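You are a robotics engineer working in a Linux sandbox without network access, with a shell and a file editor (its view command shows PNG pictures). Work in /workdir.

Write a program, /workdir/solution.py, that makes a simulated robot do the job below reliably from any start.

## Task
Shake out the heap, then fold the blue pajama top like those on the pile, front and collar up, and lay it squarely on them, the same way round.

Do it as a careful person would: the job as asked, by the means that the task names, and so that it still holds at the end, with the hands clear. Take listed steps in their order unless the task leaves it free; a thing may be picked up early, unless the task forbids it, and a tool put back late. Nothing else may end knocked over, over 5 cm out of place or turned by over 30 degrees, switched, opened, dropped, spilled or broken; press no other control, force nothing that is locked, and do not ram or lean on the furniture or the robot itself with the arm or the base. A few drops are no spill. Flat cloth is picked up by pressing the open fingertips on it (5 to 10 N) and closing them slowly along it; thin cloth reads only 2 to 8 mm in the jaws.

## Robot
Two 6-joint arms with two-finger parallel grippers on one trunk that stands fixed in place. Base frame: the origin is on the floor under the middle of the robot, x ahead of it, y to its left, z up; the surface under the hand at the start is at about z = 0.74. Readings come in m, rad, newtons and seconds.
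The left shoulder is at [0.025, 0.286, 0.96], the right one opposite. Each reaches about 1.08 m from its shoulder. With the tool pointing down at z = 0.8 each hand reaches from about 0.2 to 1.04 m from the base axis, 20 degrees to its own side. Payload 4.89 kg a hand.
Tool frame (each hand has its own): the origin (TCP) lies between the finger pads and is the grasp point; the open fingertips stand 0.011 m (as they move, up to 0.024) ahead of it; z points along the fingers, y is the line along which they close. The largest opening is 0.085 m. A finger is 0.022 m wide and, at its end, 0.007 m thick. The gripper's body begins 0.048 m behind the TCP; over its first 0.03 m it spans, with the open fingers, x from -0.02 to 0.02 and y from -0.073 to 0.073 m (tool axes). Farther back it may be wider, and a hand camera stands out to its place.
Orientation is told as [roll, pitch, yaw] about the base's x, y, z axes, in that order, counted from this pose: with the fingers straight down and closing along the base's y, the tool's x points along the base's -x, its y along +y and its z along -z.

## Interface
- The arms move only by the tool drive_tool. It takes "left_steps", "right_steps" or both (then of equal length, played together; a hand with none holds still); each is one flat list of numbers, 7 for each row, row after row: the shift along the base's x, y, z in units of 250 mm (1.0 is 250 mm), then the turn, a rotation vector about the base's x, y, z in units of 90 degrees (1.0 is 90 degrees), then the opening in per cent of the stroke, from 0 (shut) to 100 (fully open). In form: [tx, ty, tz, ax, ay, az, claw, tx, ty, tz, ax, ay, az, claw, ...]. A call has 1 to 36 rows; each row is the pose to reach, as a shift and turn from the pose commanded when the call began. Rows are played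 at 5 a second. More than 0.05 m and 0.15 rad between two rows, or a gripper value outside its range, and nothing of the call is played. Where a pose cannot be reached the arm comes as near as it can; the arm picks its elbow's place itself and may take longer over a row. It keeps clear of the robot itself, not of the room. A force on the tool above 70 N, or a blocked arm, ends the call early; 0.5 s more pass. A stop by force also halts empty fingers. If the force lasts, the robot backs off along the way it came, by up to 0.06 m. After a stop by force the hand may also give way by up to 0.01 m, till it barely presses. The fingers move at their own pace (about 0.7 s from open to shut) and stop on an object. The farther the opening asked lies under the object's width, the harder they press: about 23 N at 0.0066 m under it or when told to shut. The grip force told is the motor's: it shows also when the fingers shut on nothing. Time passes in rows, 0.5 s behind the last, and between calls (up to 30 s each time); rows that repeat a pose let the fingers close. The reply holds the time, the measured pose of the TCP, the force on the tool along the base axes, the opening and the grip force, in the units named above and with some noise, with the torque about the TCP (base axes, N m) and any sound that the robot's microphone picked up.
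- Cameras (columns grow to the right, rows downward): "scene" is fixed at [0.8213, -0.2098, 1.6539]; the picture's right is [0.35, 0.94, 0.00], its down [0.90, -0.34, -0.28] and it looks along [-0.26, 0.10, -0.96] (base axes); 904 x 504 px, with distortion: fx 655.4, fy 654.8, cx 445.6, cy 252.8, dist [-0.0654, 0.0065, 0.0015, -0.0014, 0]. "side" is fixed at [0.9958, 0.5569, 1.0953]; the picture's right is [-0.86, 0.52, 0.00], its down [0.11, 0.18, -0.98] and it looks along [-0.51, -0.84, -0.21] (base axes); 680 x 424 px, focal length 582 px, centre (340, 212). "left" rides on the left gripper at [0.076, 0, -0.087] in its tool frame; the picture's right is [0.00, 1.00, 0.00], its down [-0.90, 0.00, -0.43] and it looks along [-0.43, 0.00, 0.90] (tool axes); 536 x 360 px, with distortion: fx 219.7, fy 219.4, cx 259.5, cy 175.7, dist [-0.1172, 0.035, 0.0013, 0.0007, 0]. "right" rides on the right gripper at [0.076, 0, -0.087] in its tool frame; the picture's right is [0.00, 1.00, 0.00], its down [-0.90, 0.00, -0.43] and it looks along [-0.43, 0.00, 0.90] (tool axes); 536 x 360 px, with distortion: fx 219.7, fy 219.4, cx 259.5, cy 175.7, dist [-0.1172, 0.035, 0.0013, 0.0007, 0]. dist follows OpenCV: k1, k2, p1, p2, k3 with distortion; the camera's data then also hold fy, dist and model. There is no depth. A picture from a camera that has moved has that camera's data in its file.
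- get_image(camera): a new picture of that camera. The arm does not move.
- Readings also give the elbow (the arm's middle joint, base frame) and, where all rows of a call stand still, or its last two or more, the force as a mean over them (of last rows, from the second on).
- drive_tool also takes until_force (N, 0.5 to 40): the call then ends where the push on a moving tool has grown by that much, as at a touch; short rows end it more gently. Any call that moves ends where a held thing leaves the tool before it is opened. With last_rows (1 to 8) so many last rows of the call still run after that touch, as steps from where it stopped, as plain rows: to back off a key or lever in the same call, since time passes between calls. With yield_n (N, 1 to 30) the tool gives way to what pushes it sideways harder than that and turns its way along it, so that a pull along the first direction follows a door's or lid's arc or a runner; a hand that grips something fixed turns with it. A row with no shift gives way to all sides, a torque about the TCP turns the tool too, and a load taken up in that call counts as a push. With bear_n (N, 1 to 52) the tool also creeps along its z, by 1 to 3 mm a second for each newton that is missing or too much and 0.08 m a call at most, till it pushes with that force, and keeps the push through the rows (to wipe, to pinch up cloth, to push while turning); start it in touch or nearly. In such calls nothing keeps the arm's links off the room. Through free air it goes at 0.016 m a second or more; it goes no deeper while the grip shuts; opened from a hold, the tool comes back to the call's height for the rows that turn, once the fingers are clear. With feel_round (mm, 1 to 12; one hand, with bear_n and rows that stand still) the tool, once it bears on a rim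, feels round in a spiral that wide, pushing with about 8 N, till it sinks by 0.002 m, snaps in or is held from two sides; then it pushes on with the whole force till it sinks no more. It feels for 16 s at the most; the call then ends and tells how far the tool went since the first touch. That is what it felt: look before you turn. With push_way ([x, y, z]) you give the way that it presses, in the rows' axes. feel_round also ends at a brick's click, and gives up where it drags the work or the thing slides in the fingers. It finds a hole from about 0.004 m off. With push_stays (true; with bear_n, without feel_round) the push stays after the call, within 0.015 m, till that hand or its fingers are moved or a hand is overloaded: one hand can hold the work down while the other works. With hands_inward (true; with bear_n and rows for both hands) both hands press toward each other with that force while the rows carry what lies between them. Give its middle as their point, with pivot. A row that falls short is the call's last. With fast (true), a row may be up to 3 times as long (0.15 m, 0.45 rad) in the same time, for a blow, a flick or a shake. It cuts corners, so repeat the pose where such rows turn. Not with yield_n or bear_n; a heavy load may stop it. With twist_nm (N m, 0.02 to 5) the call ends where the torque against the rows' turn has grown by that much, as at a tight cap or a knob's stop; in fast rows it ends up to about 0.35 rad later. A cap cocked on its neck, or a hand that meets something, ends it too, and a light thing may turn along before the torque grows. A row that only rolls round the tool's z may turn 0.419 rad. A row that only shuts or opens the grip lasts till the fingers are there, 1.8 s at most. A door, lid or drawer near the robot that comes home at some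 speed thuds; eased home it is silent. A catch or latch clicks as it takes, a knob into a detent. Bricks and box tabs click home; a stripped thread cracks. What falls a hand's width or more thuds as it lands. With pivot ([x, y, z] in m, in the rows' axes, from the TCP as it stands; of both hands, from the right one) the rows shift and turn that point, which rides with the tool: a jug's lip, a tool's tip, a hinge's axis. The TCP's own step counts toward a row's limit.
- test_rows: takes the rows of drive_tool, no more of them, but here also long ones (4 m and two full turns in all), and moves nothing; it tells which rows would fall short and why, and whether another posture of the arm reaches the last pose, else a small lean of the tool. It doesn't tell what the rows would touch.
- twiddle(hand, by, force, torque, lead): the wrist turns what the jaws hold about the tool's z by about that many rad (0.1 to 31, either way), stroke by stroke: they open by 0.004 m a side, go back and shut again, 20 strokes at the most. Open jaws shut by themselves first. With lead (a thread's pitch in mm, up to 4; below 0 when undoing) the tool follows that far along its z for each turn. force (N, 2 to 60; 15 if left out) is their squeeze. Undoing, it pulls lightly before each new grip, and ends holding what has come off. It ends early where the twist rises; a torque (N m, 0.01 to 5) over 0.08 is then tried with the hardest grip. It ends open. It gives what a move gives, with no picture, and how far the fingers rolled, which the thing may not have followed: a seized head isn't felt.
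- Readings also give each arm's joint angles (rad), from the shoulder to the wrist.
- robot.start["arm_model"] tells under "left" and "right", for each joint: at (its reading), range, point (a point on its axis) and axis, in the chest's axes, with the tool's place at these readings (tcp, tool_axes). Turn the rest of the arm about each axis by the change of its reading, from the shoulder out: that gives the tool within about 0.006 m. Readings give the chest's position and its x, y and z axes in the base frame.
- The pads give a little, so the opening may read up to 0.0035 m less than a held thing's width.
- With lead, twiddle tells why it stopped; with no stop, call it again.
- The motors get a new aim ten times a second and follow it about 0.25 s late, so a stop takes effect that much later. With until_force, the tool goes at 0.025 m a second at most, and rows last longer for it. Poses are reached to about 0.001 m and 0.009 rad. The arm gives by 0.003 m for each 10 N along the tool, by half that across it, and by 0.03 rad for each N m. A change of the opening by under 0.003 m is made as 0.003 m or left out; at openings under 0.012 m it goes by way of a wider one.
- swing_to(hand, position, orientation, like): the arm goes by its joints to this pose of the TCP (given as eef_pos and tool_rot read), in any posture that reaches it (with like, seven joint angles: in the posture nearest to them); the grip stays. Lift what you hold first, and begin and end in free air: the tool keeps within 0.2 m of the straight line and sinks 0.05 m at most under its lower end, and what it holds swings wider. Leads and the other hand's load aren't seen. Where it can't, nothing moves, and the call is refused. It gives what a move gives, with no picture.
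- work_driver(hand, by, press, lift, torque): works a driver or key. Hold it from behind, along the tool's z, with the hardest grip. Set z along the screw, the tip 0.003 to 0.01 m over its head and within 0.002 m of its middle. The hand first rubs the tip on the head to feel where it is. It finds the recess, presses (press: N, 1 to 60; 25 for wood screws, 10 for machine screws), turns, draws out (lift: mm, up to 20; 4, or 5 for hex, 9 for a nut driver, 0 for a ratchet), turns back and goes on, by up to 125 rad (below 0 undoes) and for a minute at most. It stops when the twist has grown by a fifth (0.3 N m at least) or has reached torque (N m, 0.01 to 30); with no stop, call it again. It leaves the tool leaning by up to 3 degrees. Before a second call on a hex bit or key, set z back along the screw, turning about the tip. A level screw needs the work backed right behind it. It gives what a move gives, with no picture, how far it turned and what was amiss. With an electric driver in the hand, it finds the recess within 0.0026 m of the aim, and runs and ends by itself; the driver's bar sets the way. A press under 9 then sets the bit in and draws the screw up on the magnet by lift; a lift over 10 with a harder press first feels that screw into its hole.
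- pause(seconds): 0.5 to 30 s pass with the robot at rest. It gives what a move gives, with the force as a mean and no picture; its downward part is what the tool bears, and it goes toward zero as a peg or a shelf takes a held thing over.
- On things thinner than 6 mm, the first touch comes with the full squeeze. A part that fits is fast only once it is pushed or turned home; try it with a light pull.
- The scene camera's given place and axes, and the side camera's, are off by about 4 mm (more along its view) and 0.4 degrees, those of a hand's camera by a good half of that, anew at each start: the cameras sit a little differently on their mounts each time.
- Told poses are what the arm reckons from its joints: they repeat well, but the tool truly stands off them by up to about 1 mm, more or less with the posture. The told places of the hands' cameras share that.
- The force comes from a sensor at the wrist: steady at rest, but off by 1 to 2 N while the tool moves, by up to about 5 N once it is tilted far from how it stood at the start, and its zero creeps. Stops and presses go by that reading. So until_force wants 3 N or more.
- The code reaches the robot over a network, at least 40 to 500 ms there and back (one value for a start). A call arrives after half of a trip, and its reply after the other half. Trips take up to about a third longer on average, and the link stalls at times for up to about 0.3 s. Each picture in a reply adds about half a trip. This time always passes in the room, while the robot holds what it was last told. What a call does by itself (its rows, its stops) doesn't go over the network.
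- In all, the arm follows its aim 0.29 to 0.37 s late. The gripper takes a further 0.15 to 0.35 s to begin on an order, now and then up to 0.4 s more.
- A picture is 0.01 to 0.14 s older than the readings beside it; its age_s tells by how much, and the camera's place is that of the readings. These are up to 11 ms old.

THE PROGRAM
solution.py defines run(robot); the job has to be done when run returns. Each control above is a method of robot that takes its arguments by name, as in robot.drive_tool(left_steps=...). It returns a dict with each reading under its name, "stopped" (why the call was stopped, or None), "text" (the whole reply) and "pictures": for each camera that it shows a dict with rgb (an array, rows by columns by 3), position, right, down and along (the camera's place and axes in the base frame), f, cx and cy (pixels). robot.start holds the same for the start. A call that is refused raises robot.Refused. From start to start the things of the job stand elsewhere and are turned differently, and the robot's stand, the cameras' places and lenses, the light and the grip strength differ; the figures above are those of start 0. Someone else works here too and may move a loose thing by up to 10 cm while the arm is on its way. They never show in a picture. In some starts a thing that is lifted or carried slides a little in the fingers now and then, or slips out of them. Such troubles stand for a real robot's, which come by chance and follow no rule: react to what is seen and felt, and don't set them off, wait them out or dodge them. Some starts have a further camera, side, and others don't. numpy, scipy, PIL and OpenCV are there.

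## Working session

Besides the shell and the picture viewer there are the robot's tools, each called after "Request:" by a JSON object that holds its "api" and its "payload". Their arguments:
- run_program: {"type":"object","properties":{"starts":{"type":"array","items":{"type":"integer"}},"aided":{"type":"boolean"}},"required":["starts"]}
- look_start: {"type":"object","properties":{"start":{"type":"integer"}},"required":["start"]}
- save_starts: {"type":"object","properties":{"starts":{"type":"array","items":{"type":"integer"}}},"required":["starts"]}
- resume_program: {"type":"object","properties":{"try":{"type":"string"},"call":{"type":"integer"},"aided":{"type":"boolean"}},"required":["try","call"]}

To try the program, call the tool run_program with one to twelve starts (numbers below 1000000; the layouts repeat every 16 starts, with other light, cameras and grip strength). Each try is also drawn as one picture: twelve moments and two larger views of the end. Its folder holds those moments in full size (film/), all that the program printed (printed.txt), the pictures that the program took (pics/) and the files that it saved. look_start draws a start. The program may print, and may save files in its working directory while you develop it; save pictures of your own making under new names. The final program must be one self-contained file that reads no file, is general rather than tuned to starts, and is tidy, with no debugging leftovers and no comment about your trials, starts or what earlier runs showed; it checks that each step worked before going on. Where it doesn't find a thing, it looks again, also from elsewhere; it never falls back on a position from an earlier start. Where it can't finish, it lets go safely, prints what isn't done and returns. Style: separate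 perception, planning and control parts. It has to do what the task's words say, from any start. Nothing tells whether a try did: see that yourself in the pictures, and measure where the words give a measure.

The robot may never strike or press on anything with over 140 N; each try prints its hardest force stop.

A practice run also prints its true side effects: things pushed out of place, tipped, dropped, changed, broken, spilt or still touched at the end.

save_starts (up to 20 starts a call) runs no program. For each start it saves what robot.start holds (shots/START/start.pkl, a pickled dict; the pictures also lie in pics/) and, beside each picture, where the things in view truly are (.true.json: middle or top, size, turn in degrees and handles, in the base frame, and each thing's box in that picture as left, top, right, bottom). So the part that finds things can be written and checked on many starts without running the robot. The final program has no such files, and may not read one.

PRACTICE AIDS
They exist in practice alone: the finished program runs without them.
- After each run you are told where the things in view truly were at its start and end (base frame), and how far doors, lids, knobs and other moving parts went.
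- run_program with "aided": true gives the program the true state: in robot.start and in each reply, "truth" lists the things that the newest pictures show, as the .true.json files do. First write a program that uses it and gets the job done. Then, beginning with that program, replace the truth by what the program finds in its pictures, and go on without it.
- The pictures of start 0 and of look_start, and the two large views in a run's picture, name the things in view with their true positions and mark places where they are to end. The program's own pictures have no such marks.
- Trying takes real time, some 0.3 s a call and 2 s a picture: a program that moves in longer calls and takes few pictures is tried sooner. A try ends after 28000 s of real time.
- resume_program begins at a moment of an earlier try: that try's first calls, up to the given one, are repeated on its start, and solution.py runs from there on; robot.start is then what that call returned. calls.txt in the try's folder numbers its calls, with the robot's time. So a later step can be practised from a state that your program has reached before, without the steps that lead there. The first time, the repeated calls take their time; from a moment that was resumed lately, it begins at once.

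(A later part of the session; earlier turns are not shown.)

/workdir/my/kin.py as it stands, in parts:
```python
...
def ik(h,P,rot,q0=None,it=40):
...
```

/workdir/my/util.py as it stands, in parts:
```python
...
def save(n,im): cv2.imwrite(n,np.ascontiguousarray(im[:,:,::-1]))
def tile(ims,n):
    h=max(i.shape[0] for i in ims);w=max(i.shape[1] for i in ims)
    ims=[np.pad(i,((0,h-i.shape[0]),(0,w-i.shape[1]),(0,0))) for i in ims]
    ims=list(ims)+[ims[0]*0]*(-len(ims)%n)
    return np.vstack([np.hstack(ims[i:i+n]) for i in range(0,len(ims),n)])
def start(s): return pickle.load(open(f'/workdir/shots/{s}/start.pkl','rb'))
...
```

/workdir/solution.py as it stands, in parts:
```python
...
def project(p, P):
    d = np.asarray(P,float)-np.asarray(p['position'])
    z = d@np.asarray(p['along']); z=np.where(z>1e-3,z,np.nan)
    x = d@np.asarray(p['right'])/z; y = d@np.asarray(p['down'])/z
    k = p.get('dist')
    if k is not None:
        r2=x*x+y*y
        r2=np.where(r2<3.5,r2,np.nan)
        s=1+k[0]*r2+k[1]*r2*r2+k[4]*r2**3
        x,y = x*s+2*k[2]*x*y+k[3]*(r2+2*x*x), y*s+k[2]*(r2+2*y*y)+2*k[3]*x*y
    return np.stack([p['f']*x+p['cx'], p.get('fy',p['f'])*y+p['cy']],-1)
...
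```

View /workdir/my/m1.png

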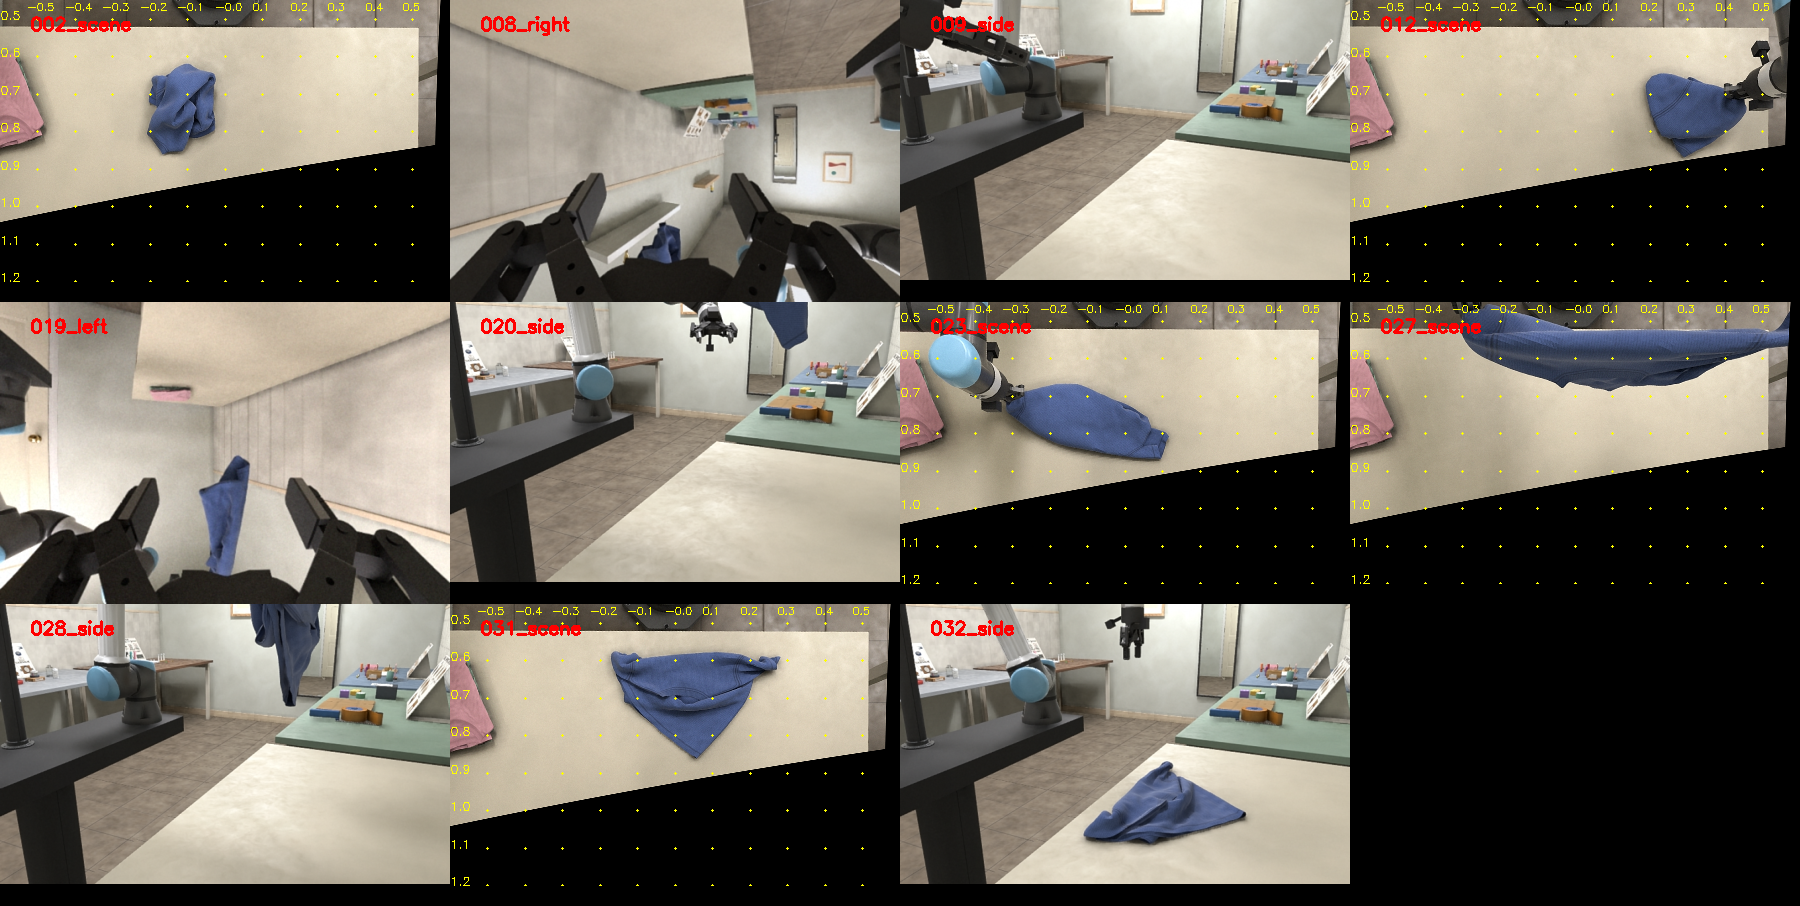

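View /workdir/my/m0.png

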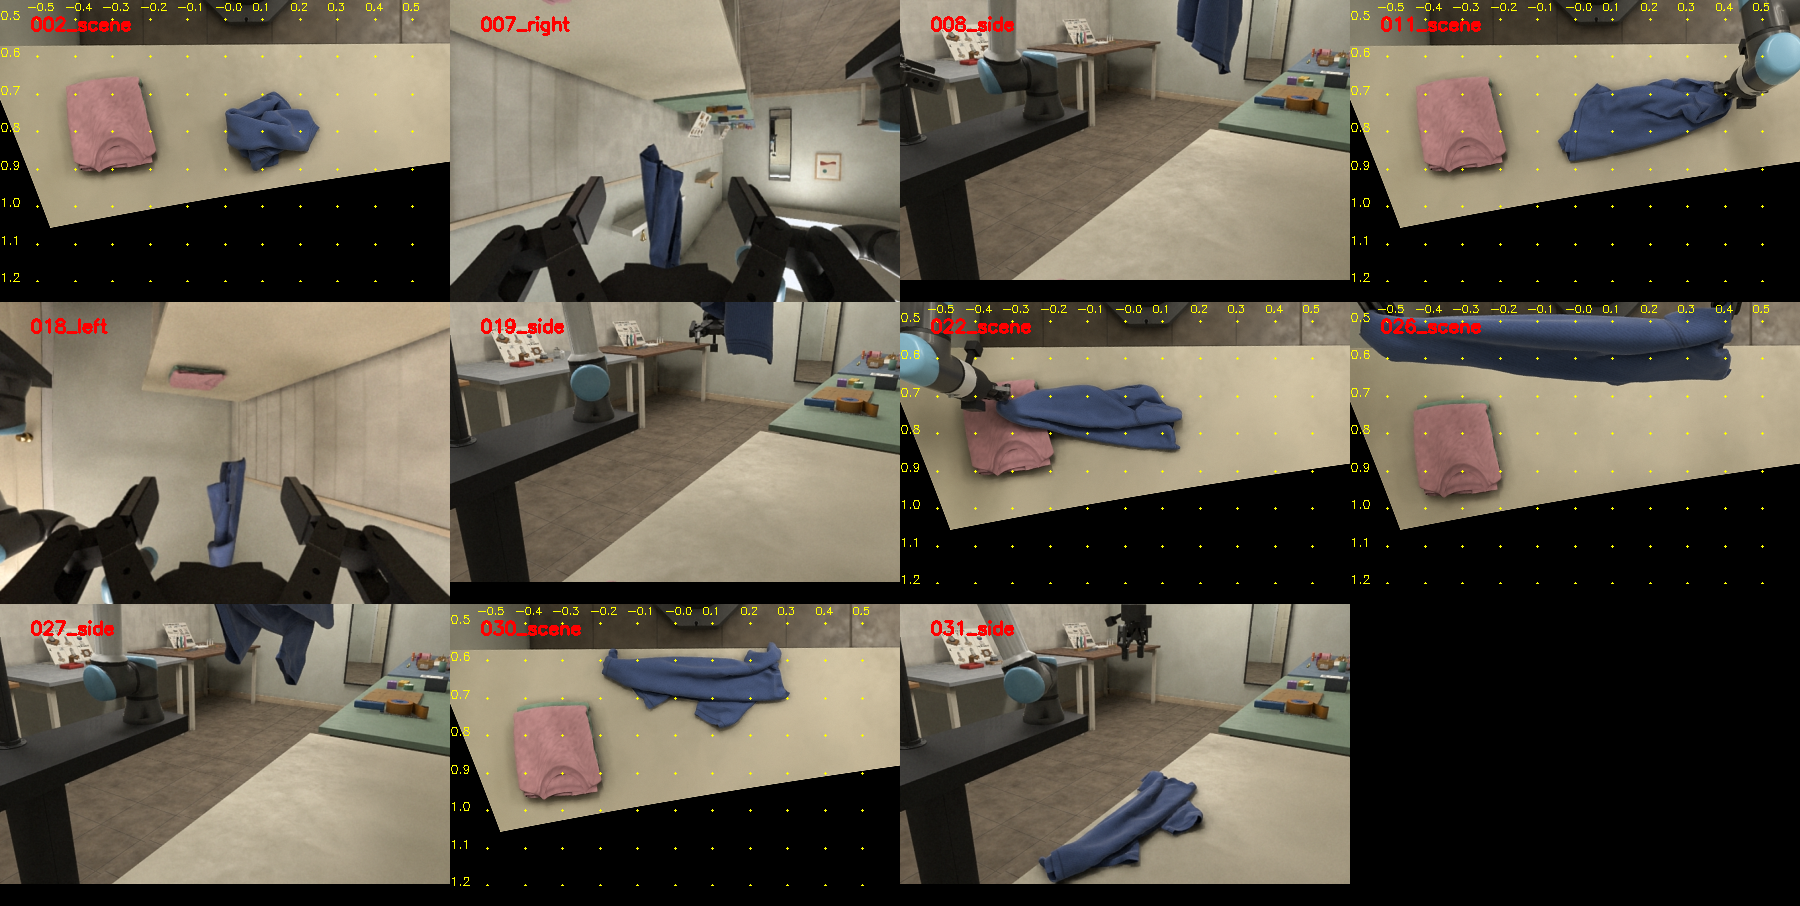

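```bash
cd /workdir; cat > src/base.py <<'E'
import time, json, pickle
import numpy as np
import cv2
from scipy.spatial.transform import Rotation as Rot
HANDS=('left','right')
SIDE={'left':1,'right':-1}
OTHER={'left':'right','right':'left'}
TZ=0.74
LOGF=open('log.txt','a')
def log(*a):
    print(*[np.round(x,3).tolist() if isinstance(x,(np.ndarray,float,np.floating)) else x for x in a],file=LOGF,flush=True)
def rpy(r=0,p=0,y=0): return Rot.from_euler('xyz',[r,p,y])
def unit(v):
    v=np.asarray(v,float); return v/max(np.linalg.norm(v),1e-9)
def wrap(a): return (a+np.pi)%(2*np.pi)-np.pi
def heading(h,p): return np.arctan2(p[1]-0.42*SIDE[h],p[0]-0.06)
def stretch(h,p,rot):
    a=rot.apply([0,0,-1]); w=np.asarray(p)-0.242*a-[0.06,0.42*SIDE[h],0.96]
    r=np.sqrt(max(w[0]**2+w[1]**2-0.134**2,1e-6)); th=np.arctan2(w[1],w[0])+SIDE[h]*np.arctan2(0.134,r)
    e=np.array([np.cos(th),np.sin(th),0]); t=unit([-a[2],a@e])
    return np.linalg.norm(np.array([r,w[2]])-0.1*t)
REACH=0.795
def lean(h,p,t):
    a=heading(h,p); return Rot.from_rotvec(t*np.array([np.sin(a),-np.cos(a),0]))
def leaned(h,p,rot,t0=0.,tmax=1.5):
    for t in np.arange(t0,tmax,0.05):
        r=lean(h,p,t)*rot
        if stretch(h,p,r)<REACH: return r
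    log('unreachable',h,np.array(p)); return r
def ext(g): return np.sqrt(0.0571**2-(g/2-0.005)**2)-0.032
class Lost(Exception): pass
class Arms:
    def __init__(s,robot):
        s.robot=robot; s.last=robot.start; s.t0=time.time(); s.n=0
        s.pos={};s.rot={};s.claw={}
        for h in HANDS:
            s.sync(h); g=s.last[h+'_finger_gap']
            s.claw[h]=0. if s.last[h+'_finger_force']>5 else min(100.,g/0.085*100)
    def sync(s,h):
        s.pos[h]=np.array(s.last[h+'_eef_pos'],float); s.rot[h]=Rot.from_euler('xyz',s.last[h+'_tool_rot'])
    def play(s,paths,**kw):
        n=max(len(p) for p in paths.values())
        for i in range(0,n,36):
            args={}
            for h,p in paths.items():
                rows=[]
                for q,r,c in p[i:i+36]:
                    rows+=list((q-s.pos[h])/0.25)+list((r*s.rot[h].inv()).as_rotvec()/(np.pi/2))+[float(np.clip(c,0,100))]
                args[h+'_steps']=[float(v) for v in rows]
            s.last=s.robot.drive_tool(**args,**kw); s.n+=1
            short=False
            for h,p in paths.items():
                q,r,c=p[min(i+35,len(p)-1)]
                s.pos[h],s.rot[h],s.claw[h]=np.array(q),r,c
                if s.last['stopped'] or np.linalg.norm(q-s.last[h+'_eef_pos'])>0.02:
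                    log('  resync',h,q,s.last[h+'_eef_pos'],s.last['text'].split('chest axes')[-1].split('\n',1)[-1]); short=True
                    s.sync(h)
            if short: break
        return s.last
    def path(s,ways,step,turn):
        hs=[h for h in HANDS if any(h in w for w in ways)]
        cur={h:(s.pos[h],s.rot[h],s.claw[h]) for h in hs}; out={h:[] for h in hs}
        for w in ways:
            tgt={}
            for h in hs:
                t=list(w.get(h,()))+[None]*3
                tgt[h]=tuple(cur[h][i] if t[i] is None else (np.array(t[i],float) if i==0 else t[i]) for i in range(3))
            st=w.get('step',step)
            n=max([w.get('n',1)]+[int(np.ceil(max(np.linalg.norm(tgt[h][0]-cur[h][0])/st,(tgt[h][1]*cur[h][1].inv()).magnitude()/turn))) for h in hs])
            for h in hs:
                rv=(tgt[h][1]*cur[h][1].inv()).as_rotvec()
                for k in range(1,n+1):
                    f=k/n
                    out[h].append((cur[h][0]+f*(tgt[h][0]-cur[h][0]),Rot.from_rotvec(rv*f)*cur[h][1],cur[h][2]+f*(tgt[h][2]-cur[h][2])))
            cur=tgt
        return out
    def go(s,*ways,step=0.10,turn=0.3,**kw):
        if not kw: kw={'fast':True}
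        return s.play(s.path(ways,step,turn),**kw)
    def show(s,tag=''):
        L=s.last
        log(tag,'#%d t=%.1f/%.0f'%(s.n,L['time'],time.time()-s.t0),*['%s p%s F%s gap %.4f gf %.0f|'%(h[0],L[h+'_eef_pos'],L[h+'_wrist_force'],L[h+'_finger_gap'],L[h+'_finger_force']) for h in HANDS])
    def look(s,*cams):
        out={}
        for c in cams:
            try: r=s.robot.get_image(camera=c)
            except s.robot.Refused: continue
            out.update(r['pictures']); s.n+=1
            for t in r.get('truth') or []:
                if 'blue' in t['name']: s.truth=t
        return out
E
cat > src/vis.py <<'E'
def project(p, P):
    d = np.asarray(P,np.float32)-np.asarray(p['position'],np.float32)
    c = d@np.array([p['right'],p['down'],p['along']],np.float32).T
    z=np.maximum(c[...,2],1e-3); x=c[...,0]/z; y=c[...,1]/z
    xn,yn=x,y
    k = p.get('dist')
    r2=np.minimum(x*x+y*y,9)
    if k is not None:
        k=[float(v) for v in k]
        s=1+k[0]*r2+k[1]*r2*r2+k[4]*r2**3
        x,y = x*s+2*k[2]*x*y+k[3]*(r2+2*x*x), y*s+k[2]*(r2+2*y*y)+2*k[3]*x*y
    u,v=p['f']*x+p['cx'], p.get('fy',p['f'])*y+p['cy']
    H,W=p['rgb'].shape[:2]
    ok=(r2<3)&(u>1)&(v>1)&(u<W-2)&(v<H-2)
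    return u.astype(np.float32),v.astype(np.float32),ok,xn,yn,np.linalg.norm(d,axis=-1)
X0,X1,Y0,Y1,RES=0.36,1.3,-1.0,0.9,0.002
GX,GY=np.meshgrid(np.arange(X0,X1,RES,dtype=np.float32),np.arange(Y0,Y1,RES,dtype=np.float32),indexing='ij')
def top(p,z,hand):
    u,v,ok,x,y,d=project(p,np.dstack([GX,GY,np.full_like(GX,z)]))
    if hand: ok&=(y<0.11)|((np.abs(x)<0.24)&(y<0.6))
    h=p['position'][2]-z
    w=ok*(p['f']/d*np.sqrt(h/d))
    return cv2.remap(p['rgb'],u,v,cv2.INTER_LINEAR),w
def blueness(im):
    f=im.astype(np.float32)+3
    r,g,b=f[...,0],f[...,1],f[...,2]
    return (b-r)/(b+r)-np.maximum(0,(g-r)-(b-g))/(b+r)
def largest(m):
    m=cv2.morphologyEx(m.astype(np.uint8),cv2.MORPH_OPEN,np.ones((3,3),np.uint8))
    n,l,st,_=cv2.connectedComponentsWithStats(m)
    if n<2: return m>0
    m=(l==1+np.argmax(st[1:,4])).astype(np.uint8)
    cv2.drawContours(m,cv2.findContours(m,cv2.RETR_EXTERNAL,cv2.CHAIN_APPROX_SIMPLE)[0],-1,1,-1)
    return m>0
def mosaic(pics,z=TZ+0.005):
    best=np.zeros_like(GX);im=np.zeros(GX.shape+(3,),np.uint8)
    for c,p in pics.items():
        t,w=top(p,z,c in HANDS); b=w>best; im[b]=t[b]; best=np.maximum(best,w)
    return im,best>0
def cloth(im): return largest(cv2.GaussianBlur(blueness(im),(0,0),0.8)>0.10)
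def pinkness(im):
    f=im.astype(np.float32)+3
    r,g,b=f[...,0],f[...,1],f[...,2]
    return (r+b-2*g)/(r+b+2*g)
def pts(m): return np.argwhere(m)*RES+[X0,Y0]
def cell(p): return np.round((np.asarray(p)-[X0,Y0])/RES).astype(int)
def tip(P,d,inset=0.022):
    t=P[np.argmax(P@unit(d))]
    near=P[np.linalg.norm(P-t,axis=1)<0.05]
    u=unit(near.mean(0)-t)
    return t+inset*u,u
def table_edges(im,seen,m):
    L=np.log(cv2.GaussianBlur(im.astype(np.float32),(0,0),1.2).sum(-1)+20)
    ok=cv2.erode((seen&~m).astype(np.uint8),np.ones((15,15),np.uint8))>0
    c=cell(pts(m).mean(0))
    def first(D,V,start,step):
        prof=np.array([np.median(d[v]) if v.sum()>20 else 0 for d,v in zip(D,V)])
        for i in range(start,len(prof)-1 if step>0 else 0,step):
            if abs(prof[i])>0.07 and abs(prof[i])>=abs(prof[i+step]): return i
    sl=slice(c[1]-150,c[1]+150)
    i=first((np.roll(L,-2,0)-np.roll(L,2,0))[:,sl],ok[:,sl],c[0]-30,-1)
    sl=slice(i+10,i+130)
    j=first((np.roll(L,-2,1)-np.roll(L,2,1))[sl].T,ok[sl].T,c[1]+30,1)
    return X0+i*RES,Y0+(j or GX.shape[1])*RES
def dump(name,im,marks=()):
    im=im.copy()
    for p,t in marks:
        c=cell(p[:2]);cv2.circle(im,(int(c[1]),int(c[0])),2,(255,0,0),-1);cv2.putText(im,t,(int(c[1])+3,int(c[0])),0,0.4,(255,255,0),1)
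    cv2.imwrite(name+'.png',im[:,:,::-1])
E
cat > src/act.py <<'E'
def pinch_pose(h,p,c,zt,g):
    """closing direction c preferred; returns rot or None"""
    a0=np.arctan2(c[1],c[0])-np.pi/2; hd=heading(h,p); best=None
    for da in np.arange(-1.5,1.51,0.15):
        yaw=hd+0.3*SIDE[h]+(a0+da-hd-0.3*SIDE[h]+np.pi/2)%np.pi-np.pi/2
        for t in np.arange(0,0.66,0.05):
            r=rpy(0,-t,yaw)
            if max(stretch(h,[p[0],p[1],zt+dz],r) for dz in (0.02,0.1))<REACH:
                cost=abs(da)+t
                if best is None or cost<best[0]: best=(cost,r,yaw,t)
                break
    return best
def tcp_at(p,r,zt,g):
    a=r.apply([0,0,-1]); x=r.apply([1,0,0])
    return np.array([p[0],p[1],zt+0.011*abs(x[2])])-a*ext(g)
def pinch(A,tg,g=0.04,zt=TZ-0.0005):
    "tg: hand->(xy,closing dir)"
    R={}
    for h,(p,c) in tg.items():
        b=pinch_pose(h,p,c,zt,g)
        if b is None: raise Lost('unreachable %s %s'%(h,p))
        R[h]=b[1]; A.yaw[h]=b[2]; log('pinch at',h,p,'yaw',b[2],'tilt',b[3])
    def at(dz,g,**k): return {**{h:(tcp_at(p,R[h],zt+dz,g),R[h],g/0.085*100) for h,(p,c) in tg.items()},**k}
    A.go(at(0.09,g),at(0.02,g),at(0.004,g),at(0,g),{},at(0,g/2,n=2),at(0,0,n=2),{'n':2});A.show('pinch')
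def view_pose(h,y,x=0.60,z=1.17): return ([x,y,z],rpy(0,-0.15,0),100)
def release(A,hs,g=50):
    return [{**{h:(None,None,g) for h in hs},'n':2},{'n':2}]
E
cat > src/e3.py <<'E'
def run(robot):
    A=Arms(robot);A.yaw={};A.truth=None;cnt=[0]
    def survey(tag,hs=HANDS,z=TZ+0.005,extra=('scene',)):
        pics=A.look(*hs,*extra); im,seen=mosaic({h:pics[h] for h in hs},z); m=cloth(im)
        t=A.truth; log(tag,'#',A.n,'area',m.sum()*RES**2,t and (t['own_corners'],t['neck'],t['lies_open']))
        dump('v%02d_%s'%(cnt[0],tag),im,list(zip(t['own_corners']+[t['neck']],'HHSSN')) if t else ());cnt[0]+=1
        return im,seen,m,pics
    A.go({'left':view_pose('left',0.25),'right':view_pose('right',-0.35)});A.show('view')
    im,seen,m,pics=survey('start',z=TZ)
    xn,yl=table_edges(im,seen,m)
    pk=pts(largest((cv2.GaussianBlur(pinkness(im),(0,0),1)>0.06)&(GX>xn)&seen))
    yp=pk[:,1].max(); yc=float(np.clip(0,yp+0.31,yl-0.3)); log('table',xn,yl,'pile',yp,'yc',yc)
    P=pts(m);c=P.mean(0);r=np.linalg.norm(P-c,axis=1)-np.maximum(P[:,0]-0.75,0)-np.maximum(yp+0.1-P[:,1],0)
    p,u=tip(P,P[np.argmax(r)]-c)
    h='left' if p[1]>-0.1 else 'right'
    xl=xn+0.18
    VIEW={k:view_pose(k,yc+0.2*SIDE[k]) for k in HANDS}
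    for k in range(3):
        o=OTHER[h]; s=SIDE[h]
        pinch(A,{h:(p,[-u[1],u[0]])})
        pre=release(A,[o]) if k else []
        lane=yc if h=='left' else min(yc,0.)
        q=np.array([xl,lane-s*0.12,1.38]); R=leaned(h,q,rpy(0,0,heading(h,q)),1.0)
        e=np.array([xl,lane+s*0.33,TZ+(0.12 if k==0 else 0.2)])
        if k==0 and h=='right': e[2]=TZ+0.15
        park=view_pose(o,lane-s*0.45,z=1.1)
        A.go(*pre,{h:(A.pos[h]+[0,0,0.1],),o:park},{h:(q,R)},*[{h:(q+[0,0,dz],)} for dz in (-0.13,0,-0.13,0)],{'n':2},step=0.13);A.show('shaken')
        A.go({h:(e,leaned(h,e,rpy(0,0,heading(h,e)),0.3)),o:view_pose(o,lane-s*0.25,z=1.08)},step=0.07);A.show('laid')
        im,seen,m,pics=survey('trail',[o])
        P=pts(m);p,u=tip(P,[0,-s]); L=np.linalg.norm(e-[p[0],p[1],TZ+0.02]); log('chord',L)
        if k>=1 and L>0.5: break
        if k<2: h=o
    pinch(A,{o:(p,[-u[1],u[0]])})
    def both(x,z,d,t):
        out={}
        for h in HANDS:
            q=np.array([x,yc+SIDE[h]*d/2,z]); out[h]=(q,leaned(h,q,rpy(0,0,YAW[h]),t))
        return out
    def shake_lay(d,depth,away=False,measure=False):
        up={h:(A.pos[h]+[0,0,0.06],) for h in HANDS}
        zt=TZ+depth+0.06
        A.go(up,both(0.8,zt,d,0.4),step=0.08);A.show('up')
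        if measure:
            for i in range(3):
                d+=0.02;A.go(both(0.8,zt,d,0.4),{'n':2});A.show('stretch %.3f'%d)
                if A.last['right_wrist_force'][1]-A.last['left_wrist_force'][1]>10: d-=0.01;break
        x0,x1=(xn+0.02,xn+depth+0.05) if away else (xn+depth+0.08,xn+0.06)
        x0=min(x0,1.0);x1=min(x1,1.0)
        A.go(*[both(0.8+dx,zt+dz,d,0.4) for dx,dz in ((0.06,0.08),(-0.04,-0.02),(0.06,0.08),(-0.04,-0.02))],{},{**both(x0,zt-0.02,d,0.4),'step':0.08},{'n':1},
             {**both(x1,TZ+0.045,d,0.),'step':0.06},*release(A,HANDS),{h:([x1,yc+SIDE[h]*d/2,TZ+0.14],) for h in HANDS},step=0.15,turn=0.4);A.show('laid2')
        A.go(VIEW)
        return np.array([[x1,yc+d/2],[x1,yc-d/2]])
    YAW={h:-0.3*SIDE[h] for h in HANDS}
    ends=shake_lay(L-0.02,0.36,measure=True)
    im,seen,m,pics=survey('diag');P=pts(m)
    p1,u1=tip(P,[1,0]); far='left' if p1[1]>yc else 'right'; o=OTHER[far]
    p2,u2=tip(P[P[:,0]<xn+0.14],[-0.3,SIDE[o]])
    pinch(A,{far:(p1,[-u1[1],u1[0]]),o:(p2,[-u2[1],u2[0]])})
    shake_lay(0.42,0.42,measure=True)
    im,seen,m,pics=survey('sleeves');P=pts(m)
    if int(xn*1e3+yl*1e3)//2%2:
        tg={}
        for h in HANDS:
            p,u=tip(P,[1,0.6*SIDE[h]]);tg[h]=(p,[-u[1],u[0]])
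        d=np.linalg.norm(tg['left'][0]-tg['right'][0]);pinch(A,tg)
        shake_lay(d-0.02,0.46,measure=True); survey('hem')
    else:
        tg={}
        for h in HANDS:
            y=np.median(P[:,1])+0.14*SIDE[h]; x=P[np.abs(P[:,1]-y)<0.01,0].min()+0.018;tg[h]=(np.array([x,y]),[0,1])
        pinch(A,tg)
        shake_lay(0.22,0.44,measure=True); survey('shoulders')
E
cat > my/fake.py <<'E'
# dry run: kinematic robot with still pictures, to catch crashes and bad rows before a slow run
import sys,pickle,numpy as np,os,time
sys.path.insert(0,'/workdir/my')
from scipy.spatial.transform import Rotation as Rot
import kin,util,cv2
class Refused(Exception): pass
class Fake:
    Refused=Refused
    def __init__(s,n):
        s.start=util.start(n);s.t=0
        s.p={h:np.array(s.start[h+'_eef_pos']) for h in('left','right')};s.r={h:Rot.from_euler('xyz',s.start[h+'_tool_rot']) for h in s.p};s.g={h:100 for h in s.p}
        s.q={h:None for h in s.p};s.world=s.start['pictures']['scene']
    def reply(s):
        d={'stopped':None,'text':'','time':s.t,'pictures':{}}
        for h in s.p:
            d[h+'_eef_pos']=s.p[h].round(4).tolist();d[h+'_tool_rot']=s.r[h].as_euler('xyz').tolist();d[h+'_wrist_force']=[0,0,0];d[h+'_finger_gap']=max(0.004,s.g[h]*0.00085);d[h+'_finger_force']=20*(s.g[h]<1)
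        return d
    def drive_tool(s,left_steps=None,right_steps=None,fast=False,**k):
        for h,st in(('left',left_steps),('right',right_steps)):
            if st is None: continue
            a=np.array(st).reshape(-1,7);assert 1<=len(a)<=36
            p0,r0=s.p[h],s.r[h]
            for i,row in enumerate(a):
                p=p0+row[:3]*.25;r=Rot.from_rotvec(row[3:6]*np.pi/2)*r0
                m=3 if fast else 1
                assert np.linalg.norm(p-s.p[h])<=0.05*m+1e-6 and (r*s.r[h].inv()).magnitude()<=0.15*m+1e-6,(h,i)
                assert 0<=row[6]<=100
                q,e=kin.ik(h,p,r,s.q[h],it=20)
                if e>2e-3: print('IK short',h,p.round(3),r.as_euler('xyz').round(2),q.round(2),round(e,3))
                elif s.q[h] is not None and np.abs(q-s.q[h]).max()>0.7: print('IK jump',h,p.round(3),s.q[h].round(2),q.round(2))
                s.q[h]=q;s.p[h],s.r[h],s.g[h]=p,r,row[6]
        s.t+=len(a)*.2+.7
        return s.reply()
    def get_image(s,camera):
        d=s.reply();p=dict(s.start['pictures'][camera]);s.t+=.3
        if camera in s.p:
            R=s.r[camera].as_matrix()@kin.DOWN
            p['position']=s.p[camera]+R@[.076,0,-.087];p['right']=R@[0,1,0];p['down']=R@[-.902,0,-.432];p['along']=R@[-.432,0,.902];p['dist']=np.zeros(5)
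            v,u=np.mgrid[:360,:536];D=((u-p['cx'])/p['f'])[...,None]*p['right']+((v-p['cy'])/p['fy'])[...,None]*p['down']+p['along']
            W=p['position']+D*((0.745-p['position'][2])/np.minimum(D[...,2],-1e-3))[...,None]
            uv=np.nan_to_num(util.project(s.world,W),nan=-9).astype(np.float32);p['rgb']=cv2.remap(s.world['rgb'],uv[...,0],uv[...,1],cv2.INTER_LINEAR,borderMode=cv2.BORDER_REPLICATE)
        d['pictures']={camera:p};return d
if __name__=='__main__':
    os.makedirs('/tmp/fk',exist_ok=True);os.chdir('/tmp/fk');os.system('rm -f *')
    sys.path.insert(0,'/workdir');import solution
    for n in sys.argv[1:]:
        f=Fake(int(n));t=time.process_time()
        try: solution.run(f)
        except solution.Lost as e: print('Lost',e)
        print(n,'sim',f.t,'cpu',time.process_time()-t)
E
cat src/base.py src/vis.py src/act.py src/e3.py > solution.py; python3 my/fake.py 1 4 6 8; grep -E "table|unreach" /tmp/fk/log.txt
```

```text
table 0.522 0.514 pile -0.486 yc 0.0Traceback (most recent call last):
  File "/workdir/my/fake.py", line 48, in <module>
    try: solution.run(f)
         ~~~~~~~~~~~~^^^
  File "/workdir/solution.py", line 257, in run
    y=np.median(P[:,1])+0.14*SIDE[h]; x=P[np.abs(P[:,1]-y)<0.01,0].min()+0.018;tg[h]=(np.array([x,y]),[0,1])
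                                        ~~~~~~~~~~~~~~~~~~~~~~~~~~~~~~^^
    return umr_minimum(a, axis, None, out, keepdims, initial, where)
ValueError: zero-size array to reduction operation minimum which has no identity
```

```bash
cd /workdir; sed -i 's/x=P\[np.abs(P\[:,1\]-y)<0.01,0\].min()+0.018/x=P[np.argmin(P[:,0]+20*np.abs(P[:,1]-y)),0]+0.018/' src/e3.py; cat src/base.py src/vis.py src/act.py src/e3.py > solution.py; python3 my/fake.py 1 4 6 8 | awk '!s[$1 $2 $3 $4]++' | head -40; grep -E "table|unreach" /tmp/fk/log.txt
```

```text
1 sim 87.29999999999994 cpu 2.0653003439999997
IK jump right [ 0.76  -0.188  1.14 ] [ 0.1   0.67  0.55  1.62  1.5  -0.19] [ 0.11  0.35  1.31  2.05  1.49 -0.17]
IK jump left [0.76  0.364 1.2  ] [-0.12  0.59  0.56  1.59  1.49 -0.4 ] [-0.14  0.26  1.28  1.93  1.48 -0.43]
IK jump left [0.86  0.364 1.3  ] [-0.14  0.26  1.28  1.93  1.48 -0.43] [-0.12  0.59  0.56  1.59  1.49 -0.4 ]
4 sim 76.39999999999996 cpu 1.8585552499999998
Lost unreachable left [ 0.88987722 -0.23489234]
6 sim 59.59999999999997 cpu 1.5308057250000005
8 sim 76.19999999999995 cpu 1.4969937409999998
table 0.522 0.514 pile -0.486 yc 0.0
table 0.57 0.776 pile -0.186 yc 0.124
unreachable right [1.0, 0.039, 1.24]
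table 0.576 0.366 pile -0.512 yc 0.0
table 0.574 0.684 pile -0.268 yc 0.042
```

Request:
{"api": "run_program", "payload": {"starts": [0,2,3,4,5,6,7,8,9,10,13,14], "aided": true}}

```text
start 0: the program ran to its end; ended at 125 s after 46 calls; force stops 0; side effects: none; picture: runs/004_start0/film.png
truly, at the start (base frame, m): blue pajama top middle [0.736, -0.118, 0.772], its own corners (two of the hem, then the upper outer ends) [[0.676, -0.141, 0.741], [0.747, -0.114, 0.741], [0.851, -0.151, 0.741], [0.727, -0.201, 0.741]], the middle of its top edge [0.832, -0.187, 0.743], 18% lying open; folded pink pajama top middle [0.748, -0.624, 0.771], turned -77.0 degrees; folded green pajama top middle [0.75, -0.625, 0.75], turned -80.0 degrees
truly, at the end (base frame, m): blue pajama top middle [0.771, -0.026, 0.745], its own corners (two of the hem, then the upper outer ends) [[0.611, -0.148, 0.752], [0.615, 0.131, 0.756], [0.928, 0.153, 0.755], [0.869, -0.285, 0.742]], the middle of its top edge [0.99, -0.032, 0.746], 84% lying open

start 2: the program crashed; ended at 108 s after 39 calls; force stops 1, the hardest at 70 N; side effects: none; picture: runs/004_start2/film.png
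truly, at the start (base frame, m): blue pajama top middle [0.738, -0.111, 0.772], its own corners (two of the hem, then the upper outer ends) [[0.674, -0.112, 0.741], [0.749, -0.111, 0.741], [0.834, -0.183, 0.741], [0.7, -0.186, 0.741]], the middle of its top edge [0.803, -0.21, 0.743], 18% lying open; folded pink pajama top middle [0.762, -0.584, 0.771], turned -118.0 degrees; folded green pajama top middle [0.757, -0.586, 0.75], turned -120.0 degrees
truly, at the end (base frame, m): blue pajama top middle [0.681, -0.248, 0.765], its own corners (two of the hem, then the upper outer ends) [[0.594, -0.332, 0.747], [0.647, -0.273, 0.783], [0.744, -0.179, 0.762], [0.795, -0.281, 0.778]], the middle of its top edge [0.783, -0.266, 0.742], 21% lying open
Traceback (most recent call last):
  File "solution.py", line 252, in run
    d=np.linalg.norm(tg['left'][0]-tg['right'][0]);pinch(A,tg)
                                                   ~~~~~^^^^^^
  File "solution.py", line 181, in pinch
    if b is None: raise Lost('unreachable %s %s'%(h,p))
                  ^^^^^^^^^^^^^^^^^^^^^^^^^^^^^^^^^^^^^
<run_path>.Lost: unreachable left [ 0.81620949 -0.30502882]

start 3: the program crashed; ended at 16 s after 9 calls; force stops 0; side effects: pj top is still touched; picture: runs/004_start3/film.png
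truly, at the start (base frame, m): blue pajama top middle [0.74, -0.108, 0.772], its own corners (two of the hem, then the upper outer ends) [[0.677, -0.097, 0.741], [0.751, -0.111, 0.741], [0.821, -0.197, 0.741], [0.688, -0.174, 0.741]], the middle of its top edge [0.786, -0.218, 0.743], 18% lying open; folded pink pajama top middle [0.846, -0.528, 0.771], turned -79.0 degrees; folded green pajama top middle [0.848, -0.529, 0.75], turned -82.0 degrees
truly, at the end (base frame, m): blue pajama top middle [0.736, -0.576, 0.808], its own corners (two of the hem, then the upper outer ends) [[0.709, -0.628, 0.741], [0.718, -0.461, 0.779], [0.777, -0.458, 0.782], [0.712, -0.698, 0.837]], the middle of its top edge [0.737, -0.651, 0.757], 20% lying open; folded pink pajama top middle [0.846, -0.528, 0.771], turned -79.0 degrees; folded green pajama top middle [0.848, -0.529, 0.75], turned -82.0 degrees
Traceback (most recent call last):
  File "solution.py", line 207, in run
    pinch(A,{h:(p,[-u[1],u[0]])})
    ~~~~~^^^^^^^^^^^^^^^^^^^^^^^^
  File "solution.py", line 181, in pinch
    if b is None: raise Lost('unreachable %s %s'%(h,p))
                  ^^^^^^^^^^^^^^^^^^^^^^^^^^^^^^^^^^^^^
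<run_path>.Lost: unreachable left [ 0.74729715 -0.43335276]

start 4: the program ran to its end; ended at 113 s after 48 calls; force stops 0; side effects: none; picture: runs/004_start4/film.png
truly, at the start (base frame, m): blue pajama top middle [0.808, 0.111, 0.772], its own corners (two of the hem, then the upper outer ends) [[0.846, 0.059, 0.741], [0.801, 0.12, 0.741], [0.81, 0.231, 0.741], [0.891, 0.123, 0.741]], the middle of its top edge [0.85, 0.222, 0.743], 18% lying open; folded pink pajama top middle [0.787, -0.29, 0.771], turned -81.0 degrees; folded green pajama top middle [0.79, -0.292, 0.75], turned -84.0 degrees
truly, at the end (base frame, m): blue pajama top middle [0.742, 0.148, 0.749], its own corners (two of the hem, then the upper outer ends) [[0.822, 0.367, 0.746], [0.639, 0.301, 0.746], [0.653, -0.058, 0.763], [0.959, 0.187, 0.746]], the middle of its top edge [0.786, -0.018, 0.745], 64% lying open

start 5: the program ran to its end; ended at 137 s after 47 calls; force stops 0; side effects: none; picture: runs/004_start5/film.png
truly, at the start (base frame, m): blue pajama top middle [0.76, -0.125, 0.77], its own corners (two of the hem, then the upper outer ends) [[0.797, -0.196, 0.742], [0.788, -0.113, 0.745], [0.831, -0.076, 0.741], [0.731, -0.225, 0.741]], the middle of its top edge [0.712, -0.035, 0.749], 17% lying open; folded pink pajama top middle [0.844, -0.563, 0.771], turned -95.0 degrees; folded green pajama top middle [0.841, -0.575, 0.75], turned -97.0 degrees
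truly, at the end (base frame, m): blue pajama top middle [0.705, -0.038, 0.749], its own corners (two of the hem, then the upper outer ends) [[0.592, 0.183, 0.75], [0.785, 0.192, 0.742], [0.917, -0.051, 0.744], [0.616, -0.117, 0.769]], the middle of its top edge [0.727, -0.222, 0.742], 70% lying open

start 6: the program crashed; ended at 16 s after 9 calls; force stops 0; side effects: pj top is still touched; picture: runs/004_start6/film.png
truly, at the start (base frame, m): blue pajama top middle [0.788, -0.279, 0.772], its own corners (two of the hem, then the upper outer ends) [[0.751, -0.331, 0.741], [0.795, -0.27, 0.741], [0.902, -0.242, 0.741], [0.826, -0.353, 0.741]], the middle of its top edge [0.907, -0.283, 0.743], 18% lying open; folded pink pajama top middle [0.798, -0.608, 0.771], turned -84.0 degrees; folded green pajama top middle [0.8, -0.612, 0.75], turned -86.0 degrees
truly, at the end (base frame, m): blue pajama top middle [0.775, -0.636, 0.818], its own corners (two of the hem, then the upper outer ends) [[0.723, -0.554, 0.783], [0.779, -0.555, 0.783], [0.814, -0.512, 0.79], [0.758, -0.625, 0.782]], the middle of its top edge [0.785, -0.689, 0.783], 19% lying open; folded pink pajama top middle [0.798, -0.608, 0.771], turned -84.0 degrees; folded green pajama top middle [0.8, -0.612, 0.75], turned -86.0 degrees
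Traceback (most recent call last):
  File "solution.py", line 207, in run
    pinch(A,{h:(p,[-u[1],u[0]])})
    ~~~~~^^^^^^^^^^^^^^^^^^^^^^^^
  File "solution.py", line 181, in pinch
    if b is None: raise Lost('unreachable %s %s'%(h,p))
                  ^^^^^^^^^^^^^^^^^^^^^^^^^^^^^^^^^^^^^
<run_path>.Lost: unreachable left [ 0.76661101 -0.55999151]

start 7: the program ran to its end; ended at 104 s after 47 calls; force stops 0; side effects: none; picture: runs/004_start7/film.png
truly, at the start (base frame, m): blue pajama top middle [0.736, -0.025, 0.772], its own corners (two of the hem, then the upper outer ends) [[0.69, -0.069, 0.741], [0.745, -0.018, 0.741], [0.856, -0.013, 0.741], [0.759, -0.106, 0.741]], the middle of its top edge [0.852, -0.053, 0.743], 18% lying open; folded pink pajama top middle [0.848, -0.479, 0.771], turned -93.0 degrees; folded green pajama top middle [0.845, -0.491, 0.75], turned -96.0 degrees
truly, at the end (base frame, m): blue pajama top middle [0.726, 0.012, 0.747], its own corners (two of the hem, then the upper outer ends) [[0.802, -0.203, 0.742], [0.603, -0.201, 0.765], [0.581, 0.19, 0.759], [0.98, 0.037, 0.743]], the middle of its top edge [0.763, 0.211, 0.743], 80% lying open

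start 8: the program ran to its end; ended at 137 s after 49 calls; force stops 0; side effects: none; picture: runs/004_start8/film.png
truly, at the start (base frame, m): blue pajama top middle [0.801, 0.035, 0.77], its own corners (two of the hem, then the upper outer ends) [[0.777, 0.112, 0.742], [0.771, 0.029, 0.745], [0.722, -0.001, 0.741], [0.847, 0.13, 0.741]], the middle of its top edge [0.833, -0.061, 0.749], 17% lying open; folded pink pajama top middle [0.894, -0.389, 0.771], turned -79.0 degrees; folded green pajama top middle [0.896, -0.391, 0.75], turned -82.0 degrees
truly, at the end (base frame, m): blue pajama top middle [0.821, 0.014, 0.746], its own corners (two of the hem, then the upper outer ends) [[0.669, -0.118, 0.766], [0.649, 0.115, 0.776], [0.972, 0.211, 0.754], [0.889, -0.203, 0.746]], the middle of its top edge [1.04, 0.019, 0.742], 77% lying open

start 9: the program crashed; ended at 21 s after 9 calls; force stops 0; side effects: pj top is still touched; picture: runs/004_start9/film.png
truly, at the start (base frame, m): blue pajama top middle [0.766, -0.104, 0.772], its own corners (two of the hem, then the upper outer ends) [[0.774, -0.041, 0.741], [0.764, -0.116, 0.741], [0.681, -0.19, 0.741], [0.697, -0.056, 0.741]], the middle of its top edge [0.659, -0.156, 0.743], 18% lying open; folded pink pajama top middle [0.797, -0.601, 0.771], turned -109.0 degrees; folded green pajama top middle [0.792, -0.607, 0.75], turned -112.0 degrees
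truly, at the end (base frame, m): blue pajama top middle [0.75, -0.571, 0.804], its own corners (two of the hem, then the upper outer ends) [[0.727, -0.361, 0.747], [0.669, -0.486, 0.741], [0.703, -0.68, 0.86], [0.701, -0.531, 0.793]], the middle of its top edge [0.715, -0.669, 0.849], 24% lying open; folded pink pajama top middle [0.797, -0.601, 0.771], turned -109.0 degrees; folded green pajama top middle [0.792, -0.607, 0.75], turned -112.0 degrees
Traceback (most recent call last):
  File "solution.py", line 207, in run
    pinch(A,{h:(p,[-u[1],u[0]])})
    ~~~~~^^^^^^^^^^^^^^^^^^^^^^^^
  File "solution.py", line 181, in pinch
    if b is None: raise Lost('unreachable %s %s'%(h,p))
                  ^^^^^^^^^^^^^^^^^^^^^^^^^^^^^^^^^^^^^
<run_path>.Lost: unreachable left [ 0.7219779  -0.38050251]

start 10: the program ran to its end; ended at 117 s after 49 calls; force stops 0; side effects: none; picture: runs/004_start10/film.png
truly, at the start (base frame, m): blue pajama top middle [0.748, -0.119, 0.77], its own corners (two of the hem, then the upper outer ends) [[0.678, -0.08, 0.742], [0.731, -0.144, 0.745], [0.716, -0.199, 0.741], [0.716, -0.019, 0.741]], the middle of its top edge [0.838, -0.166, 0.749], 18% lying open; folded pink pajama top middle [0.786, -0.621, 0.771], turned -88.0 degrees
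truly, at the end (base frame, m): blue pajama top middle [0.677, 0.014, 0.75], its own corners (two of the hem, then the upper outer ends) [[0.883, 0.168, 0.742], [0.847, -0.121, 0.749], [0.64, -0.21, 0.742], [0.659, 0.18, 0.745]], the middle of its top edge [0.664, 0.015, 0.746], 58% lying open

start 13: the program crashed; ended at 73 s after 29 calls; force stops 1, the hardest at 70 N; side effects: none; picture: runs/004_start13/film.png
truly, at the start (base frame, m): blue pajama top middle [0.76, -0.125, 0.77], its own corners (two of the hem, then the upper outer ends) [[0.799, -0.195, 0.742], [0.788, -0.112, 0.745], [0.83, -0.073, 0.741], [0.734, -0.226, 0.741]], the middle of its top edge [0.709, -0.037, 0.749], 18% lying open; folded pink pajama top middle [0.704, -0.471, 0.771], turned -92.0 degrees; folded green pajama top middle [0.701, -0.481, 0.75], turned -94.0 degrees
truly, at the end (base frame, m): blue pajama top middle [0.618, -0.343, 0.772], its own corners (two of the hem, then the upper outer ends) [[0.743, -0.317, 0.742], [0.562, -0.124, 0.742], [0.586, -0.139, 0.774], [0.609, -0.553, 0.787]], the middle of its top edge [0.667, -0.385, 0.798], 34% lying open; folded pink pajama top middle [0.697, -0.459, 0.771], turned -104.0 degrees; folded green pajama top middle [0.693, -0.473, 0.75], turned -106.0 degrees
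Traceback (most recent call last):
  File "solution.py", line 245, in run
    pinch(A,{far:(p1,[-u1[1],u1[0]]),o:(p2,[-u2[1],u2[0]])})
    ~~~~~^^^^^^^^^^^^^^^^^^^^^^^^^^^^^^^^^^^^^^^^^^^^^^^^^^^
  File "solution.py", line 181, in pinch
    if b is None: raise Lost('unreachable %s %s'%(h,p))
                  ^^^^^^^^^^^^^^^^^^^^^^^^^^^^^^^^^^^^^
<run_path>.Lost: unreachable left [ 0.74657595 -0.34899901]

start 14: the program ran to its end; ended at 125 s after 47 calls; force stops 0; side effects: none; picture: runs/004_start14/film.png
truly, at the start (base frame, m): blue pajama top middle [0.762, -0.119, 0.77], its own corners (two of the hem, then the upper outer ends) [[0.841, -0.128, 0.742], [0.768, -0.089, 0.745], [0.761, -0.032, 0.741], [0.829, -0.199, 0.741]], the middle of its top edge [0.661, -0.109, 0.749], 18% lying open; folded pink pajama top middle [0.79, -0.556, 0.771], turned -117.0 degrees; folded green pajama top middle [0.784, -0.558, 0.75], turned -120.0 degrees
truly, at the end (base frame, m): blue pajama top middle [0.699, 0.018, 0.748], its own corners (two of the hem, then the upper outer ends) [[0.587, -0.159, 0.748], [0.778, -0.222, 0.742], [0.94, -0.002, 0.749], [0.599, 0.175, 0.752]], the middle of its top edge [0.748, 0.19, 0.742], 73% lying open
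```

```bash
cd /workdir; ls -la --time-style=full-iso runs | cut -c30-; ls runs/004_start0
```

```text
6 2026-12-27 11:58:14.240328829 +0000 .
6 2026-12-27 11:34:47.728391994 +0000 ..
6 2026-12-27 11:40:13.036377384 +0000 002_start1
6 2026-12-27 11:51:18.456347501 +0000 003_start1
6 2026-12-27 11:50:59.348348359 +0000 003_start4
6 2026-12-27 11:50:06.080350751 +0000 003_start8
6 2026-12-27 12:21:42.236265597 +0000 004_start0
6 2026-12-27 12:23:31.644260684 +0000 004_start10
6 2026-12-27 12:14:33.704284842 +0000 004_start13
6 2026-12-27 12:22:28.516263519 +0000 004_start14
6 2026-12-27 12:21:36.540265853 +0000 004_start2
6 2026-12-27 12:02:42.068316801 +0000 004_start3
6 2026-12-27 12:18:16.820274822 +0000 004_start4
6 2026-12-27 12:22:06.404264512 +0000 004_start5
6 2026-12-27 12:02:47.540316555 +0000 004_start6
6 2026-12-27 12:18:37.288273903 +0000 004_start7
6 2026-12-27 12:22:16.668264051 +0000 004_start8
6 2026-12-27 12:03:29.652314664 +0000 004_start9
calls.txt
film
film.png
log.txt
pics
printed.txt
solution.py
v00_start.png
v01_trail.png
v02_trail.png
v03_trail.png
v04_diag.png
v05_sleeves.png
v06_hem.png
```

```bash
cd /workdir/my; cat > vs.py <<'E'
import sys,glob,os
from util import *
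# vs.py runprefix starts(comma) [pattern] [scale] [cols]
pat=sys.argv[3] if len(sys.argv)>3 else 'v*'; sc=float(sys.argv[4]) if len(sys.argv)>4 else 0.6
rows=[]
for s in sys.argv[2].split(','):
    ims=[]
    for f in sorted(sum([glob.glob(f'/workdir/runs/{sys.argv[1]}_start{s}/{p}.png') for p in pat.split(',')],[])):
        im=cv2.imread(f)[:,:,::-1]
        if im.shape[1]==950: im=im[60:400,290:730]
        im=cv2.resize(im,None,fx=sc,fy=sc,interpolation=cv2.INTER_AREA if sc<1 else cv2.INTER_CUBIC)
        cv2.putText(im,s+' '+os.path.basename(f)[1:-4],(2,12),0,0.45,(255,255,255),1);ims.append(im)
    if ims: rows.append(ims)
if len(sys.argv)>5: out=tile(sum(rows,[]),int(sys.argv[5]))
else:
    n=max(map(len,rows)); out=tile(sum([r+[r[0]*0]*(n-len(r)) for r in rows],[]),n)
save('/workdir/my/m0.png',out);print(out.shape)
E
python3 vs.py 004 0,2,4,5,7,8,10,14 'v0[1-9]*' 0.68; cd ../runs; grep -h -A1 resync 004_start{3,13,2}/log.txt | cut -c1-330; grep -h table 004*/log.txt
```

```text
(1848, 1794, 3)
  resync left [0.7, -0.47, 1.38] [0.7048, -0.4065, 1.1872] : [[1.0, 0.0, 0.0], [0.0, 1.0, -0.0001], [0.0, 0.0001, 1.0]]
shaken #11 t=33.8/481 l p[0.7048, -0.4065, 1.1872] F[-3.1, 1.2, -3.4] gap 0.0036 gf 10| r p[0.5999, -0.8001, 1.0998] F[-0.1, 0.1, 0.1] gap 0.0851 gf 0|
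--
  resync right [0.756, -0.448, 0.764] [0.7591, -0.4478, 0.8057] stops so far: 1, the hardest at 70 N
stopped in row 9 (right hand): the force on the tool passed its limit at 70 N (the readings are from after the stop); the commanded pose is now the measured one
--
  resync left [0.704, -0.12, 1.38] [0.7033, -0.1984, 1.062] stopped in row 9 (left hand): the held thing left the tool; the commanded pose is now the measured one
  resync right [0.6, -0.45, 1.1] [0.5998, -0.4504, 1.0994] stopped in row 9 (left hand): the held thing left the tool; the commanded pose is now the measured one
shaken #16 t=49.4/778 l p[0.7033, -0.1984, 1.062] F[0.4, -1.0, -0.2] gap 0.0000 gf 13| r p[0.5998, -0.4504, 1.0994] F[0.2, -0.2, -0.8] gap 0.0853 gf 0|
--
  resync left [0.8, 0.21, 1.22] [0.794, 0.1914, 1.2183] stops so far: 1, the hardest at 70 N
stopped in row 10 (left hand): the force on the tool passed its limit at 70 N (the readings are from after the stop); the commanded pose is now the measured one
  resync right [0.8, -0.21, 1.22] [0.7984, -0.1995, 1.2169] stops so far: 1, the hardest at 70 N
stopped in row 10 (left hand): the force on the tool passed its limit at 70 N (the readings are from after the stop); the commanded pose is now the measured one
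table 0.524 0.518 pile -0.516 yc 0.0
table 0.524 0.524 pile -0.524 yc 0.0
table 0.52 -0.05 pile -0.376 yc -0.35
table 0.526 0.516 pile -0.438 yc 0.0
table 0.524 0.522 pile -0.47 yc 0.0
table 0.522 -0.048 pile -0.42 yc -0.348
table 0.574 0.768 pile -0.174 yc 0.136
table 0.522 0.516 pile -0.472 yc 0.0
table 0.572 -0.052 pile -0.504 yc -0.352
table 0.524 0.622 pile -0.384 yc 0.0
table 0.574 0.672 pile -0.272 yc 0.038
table 0.52 -0.05 pile -0.494 yc -0.35
```

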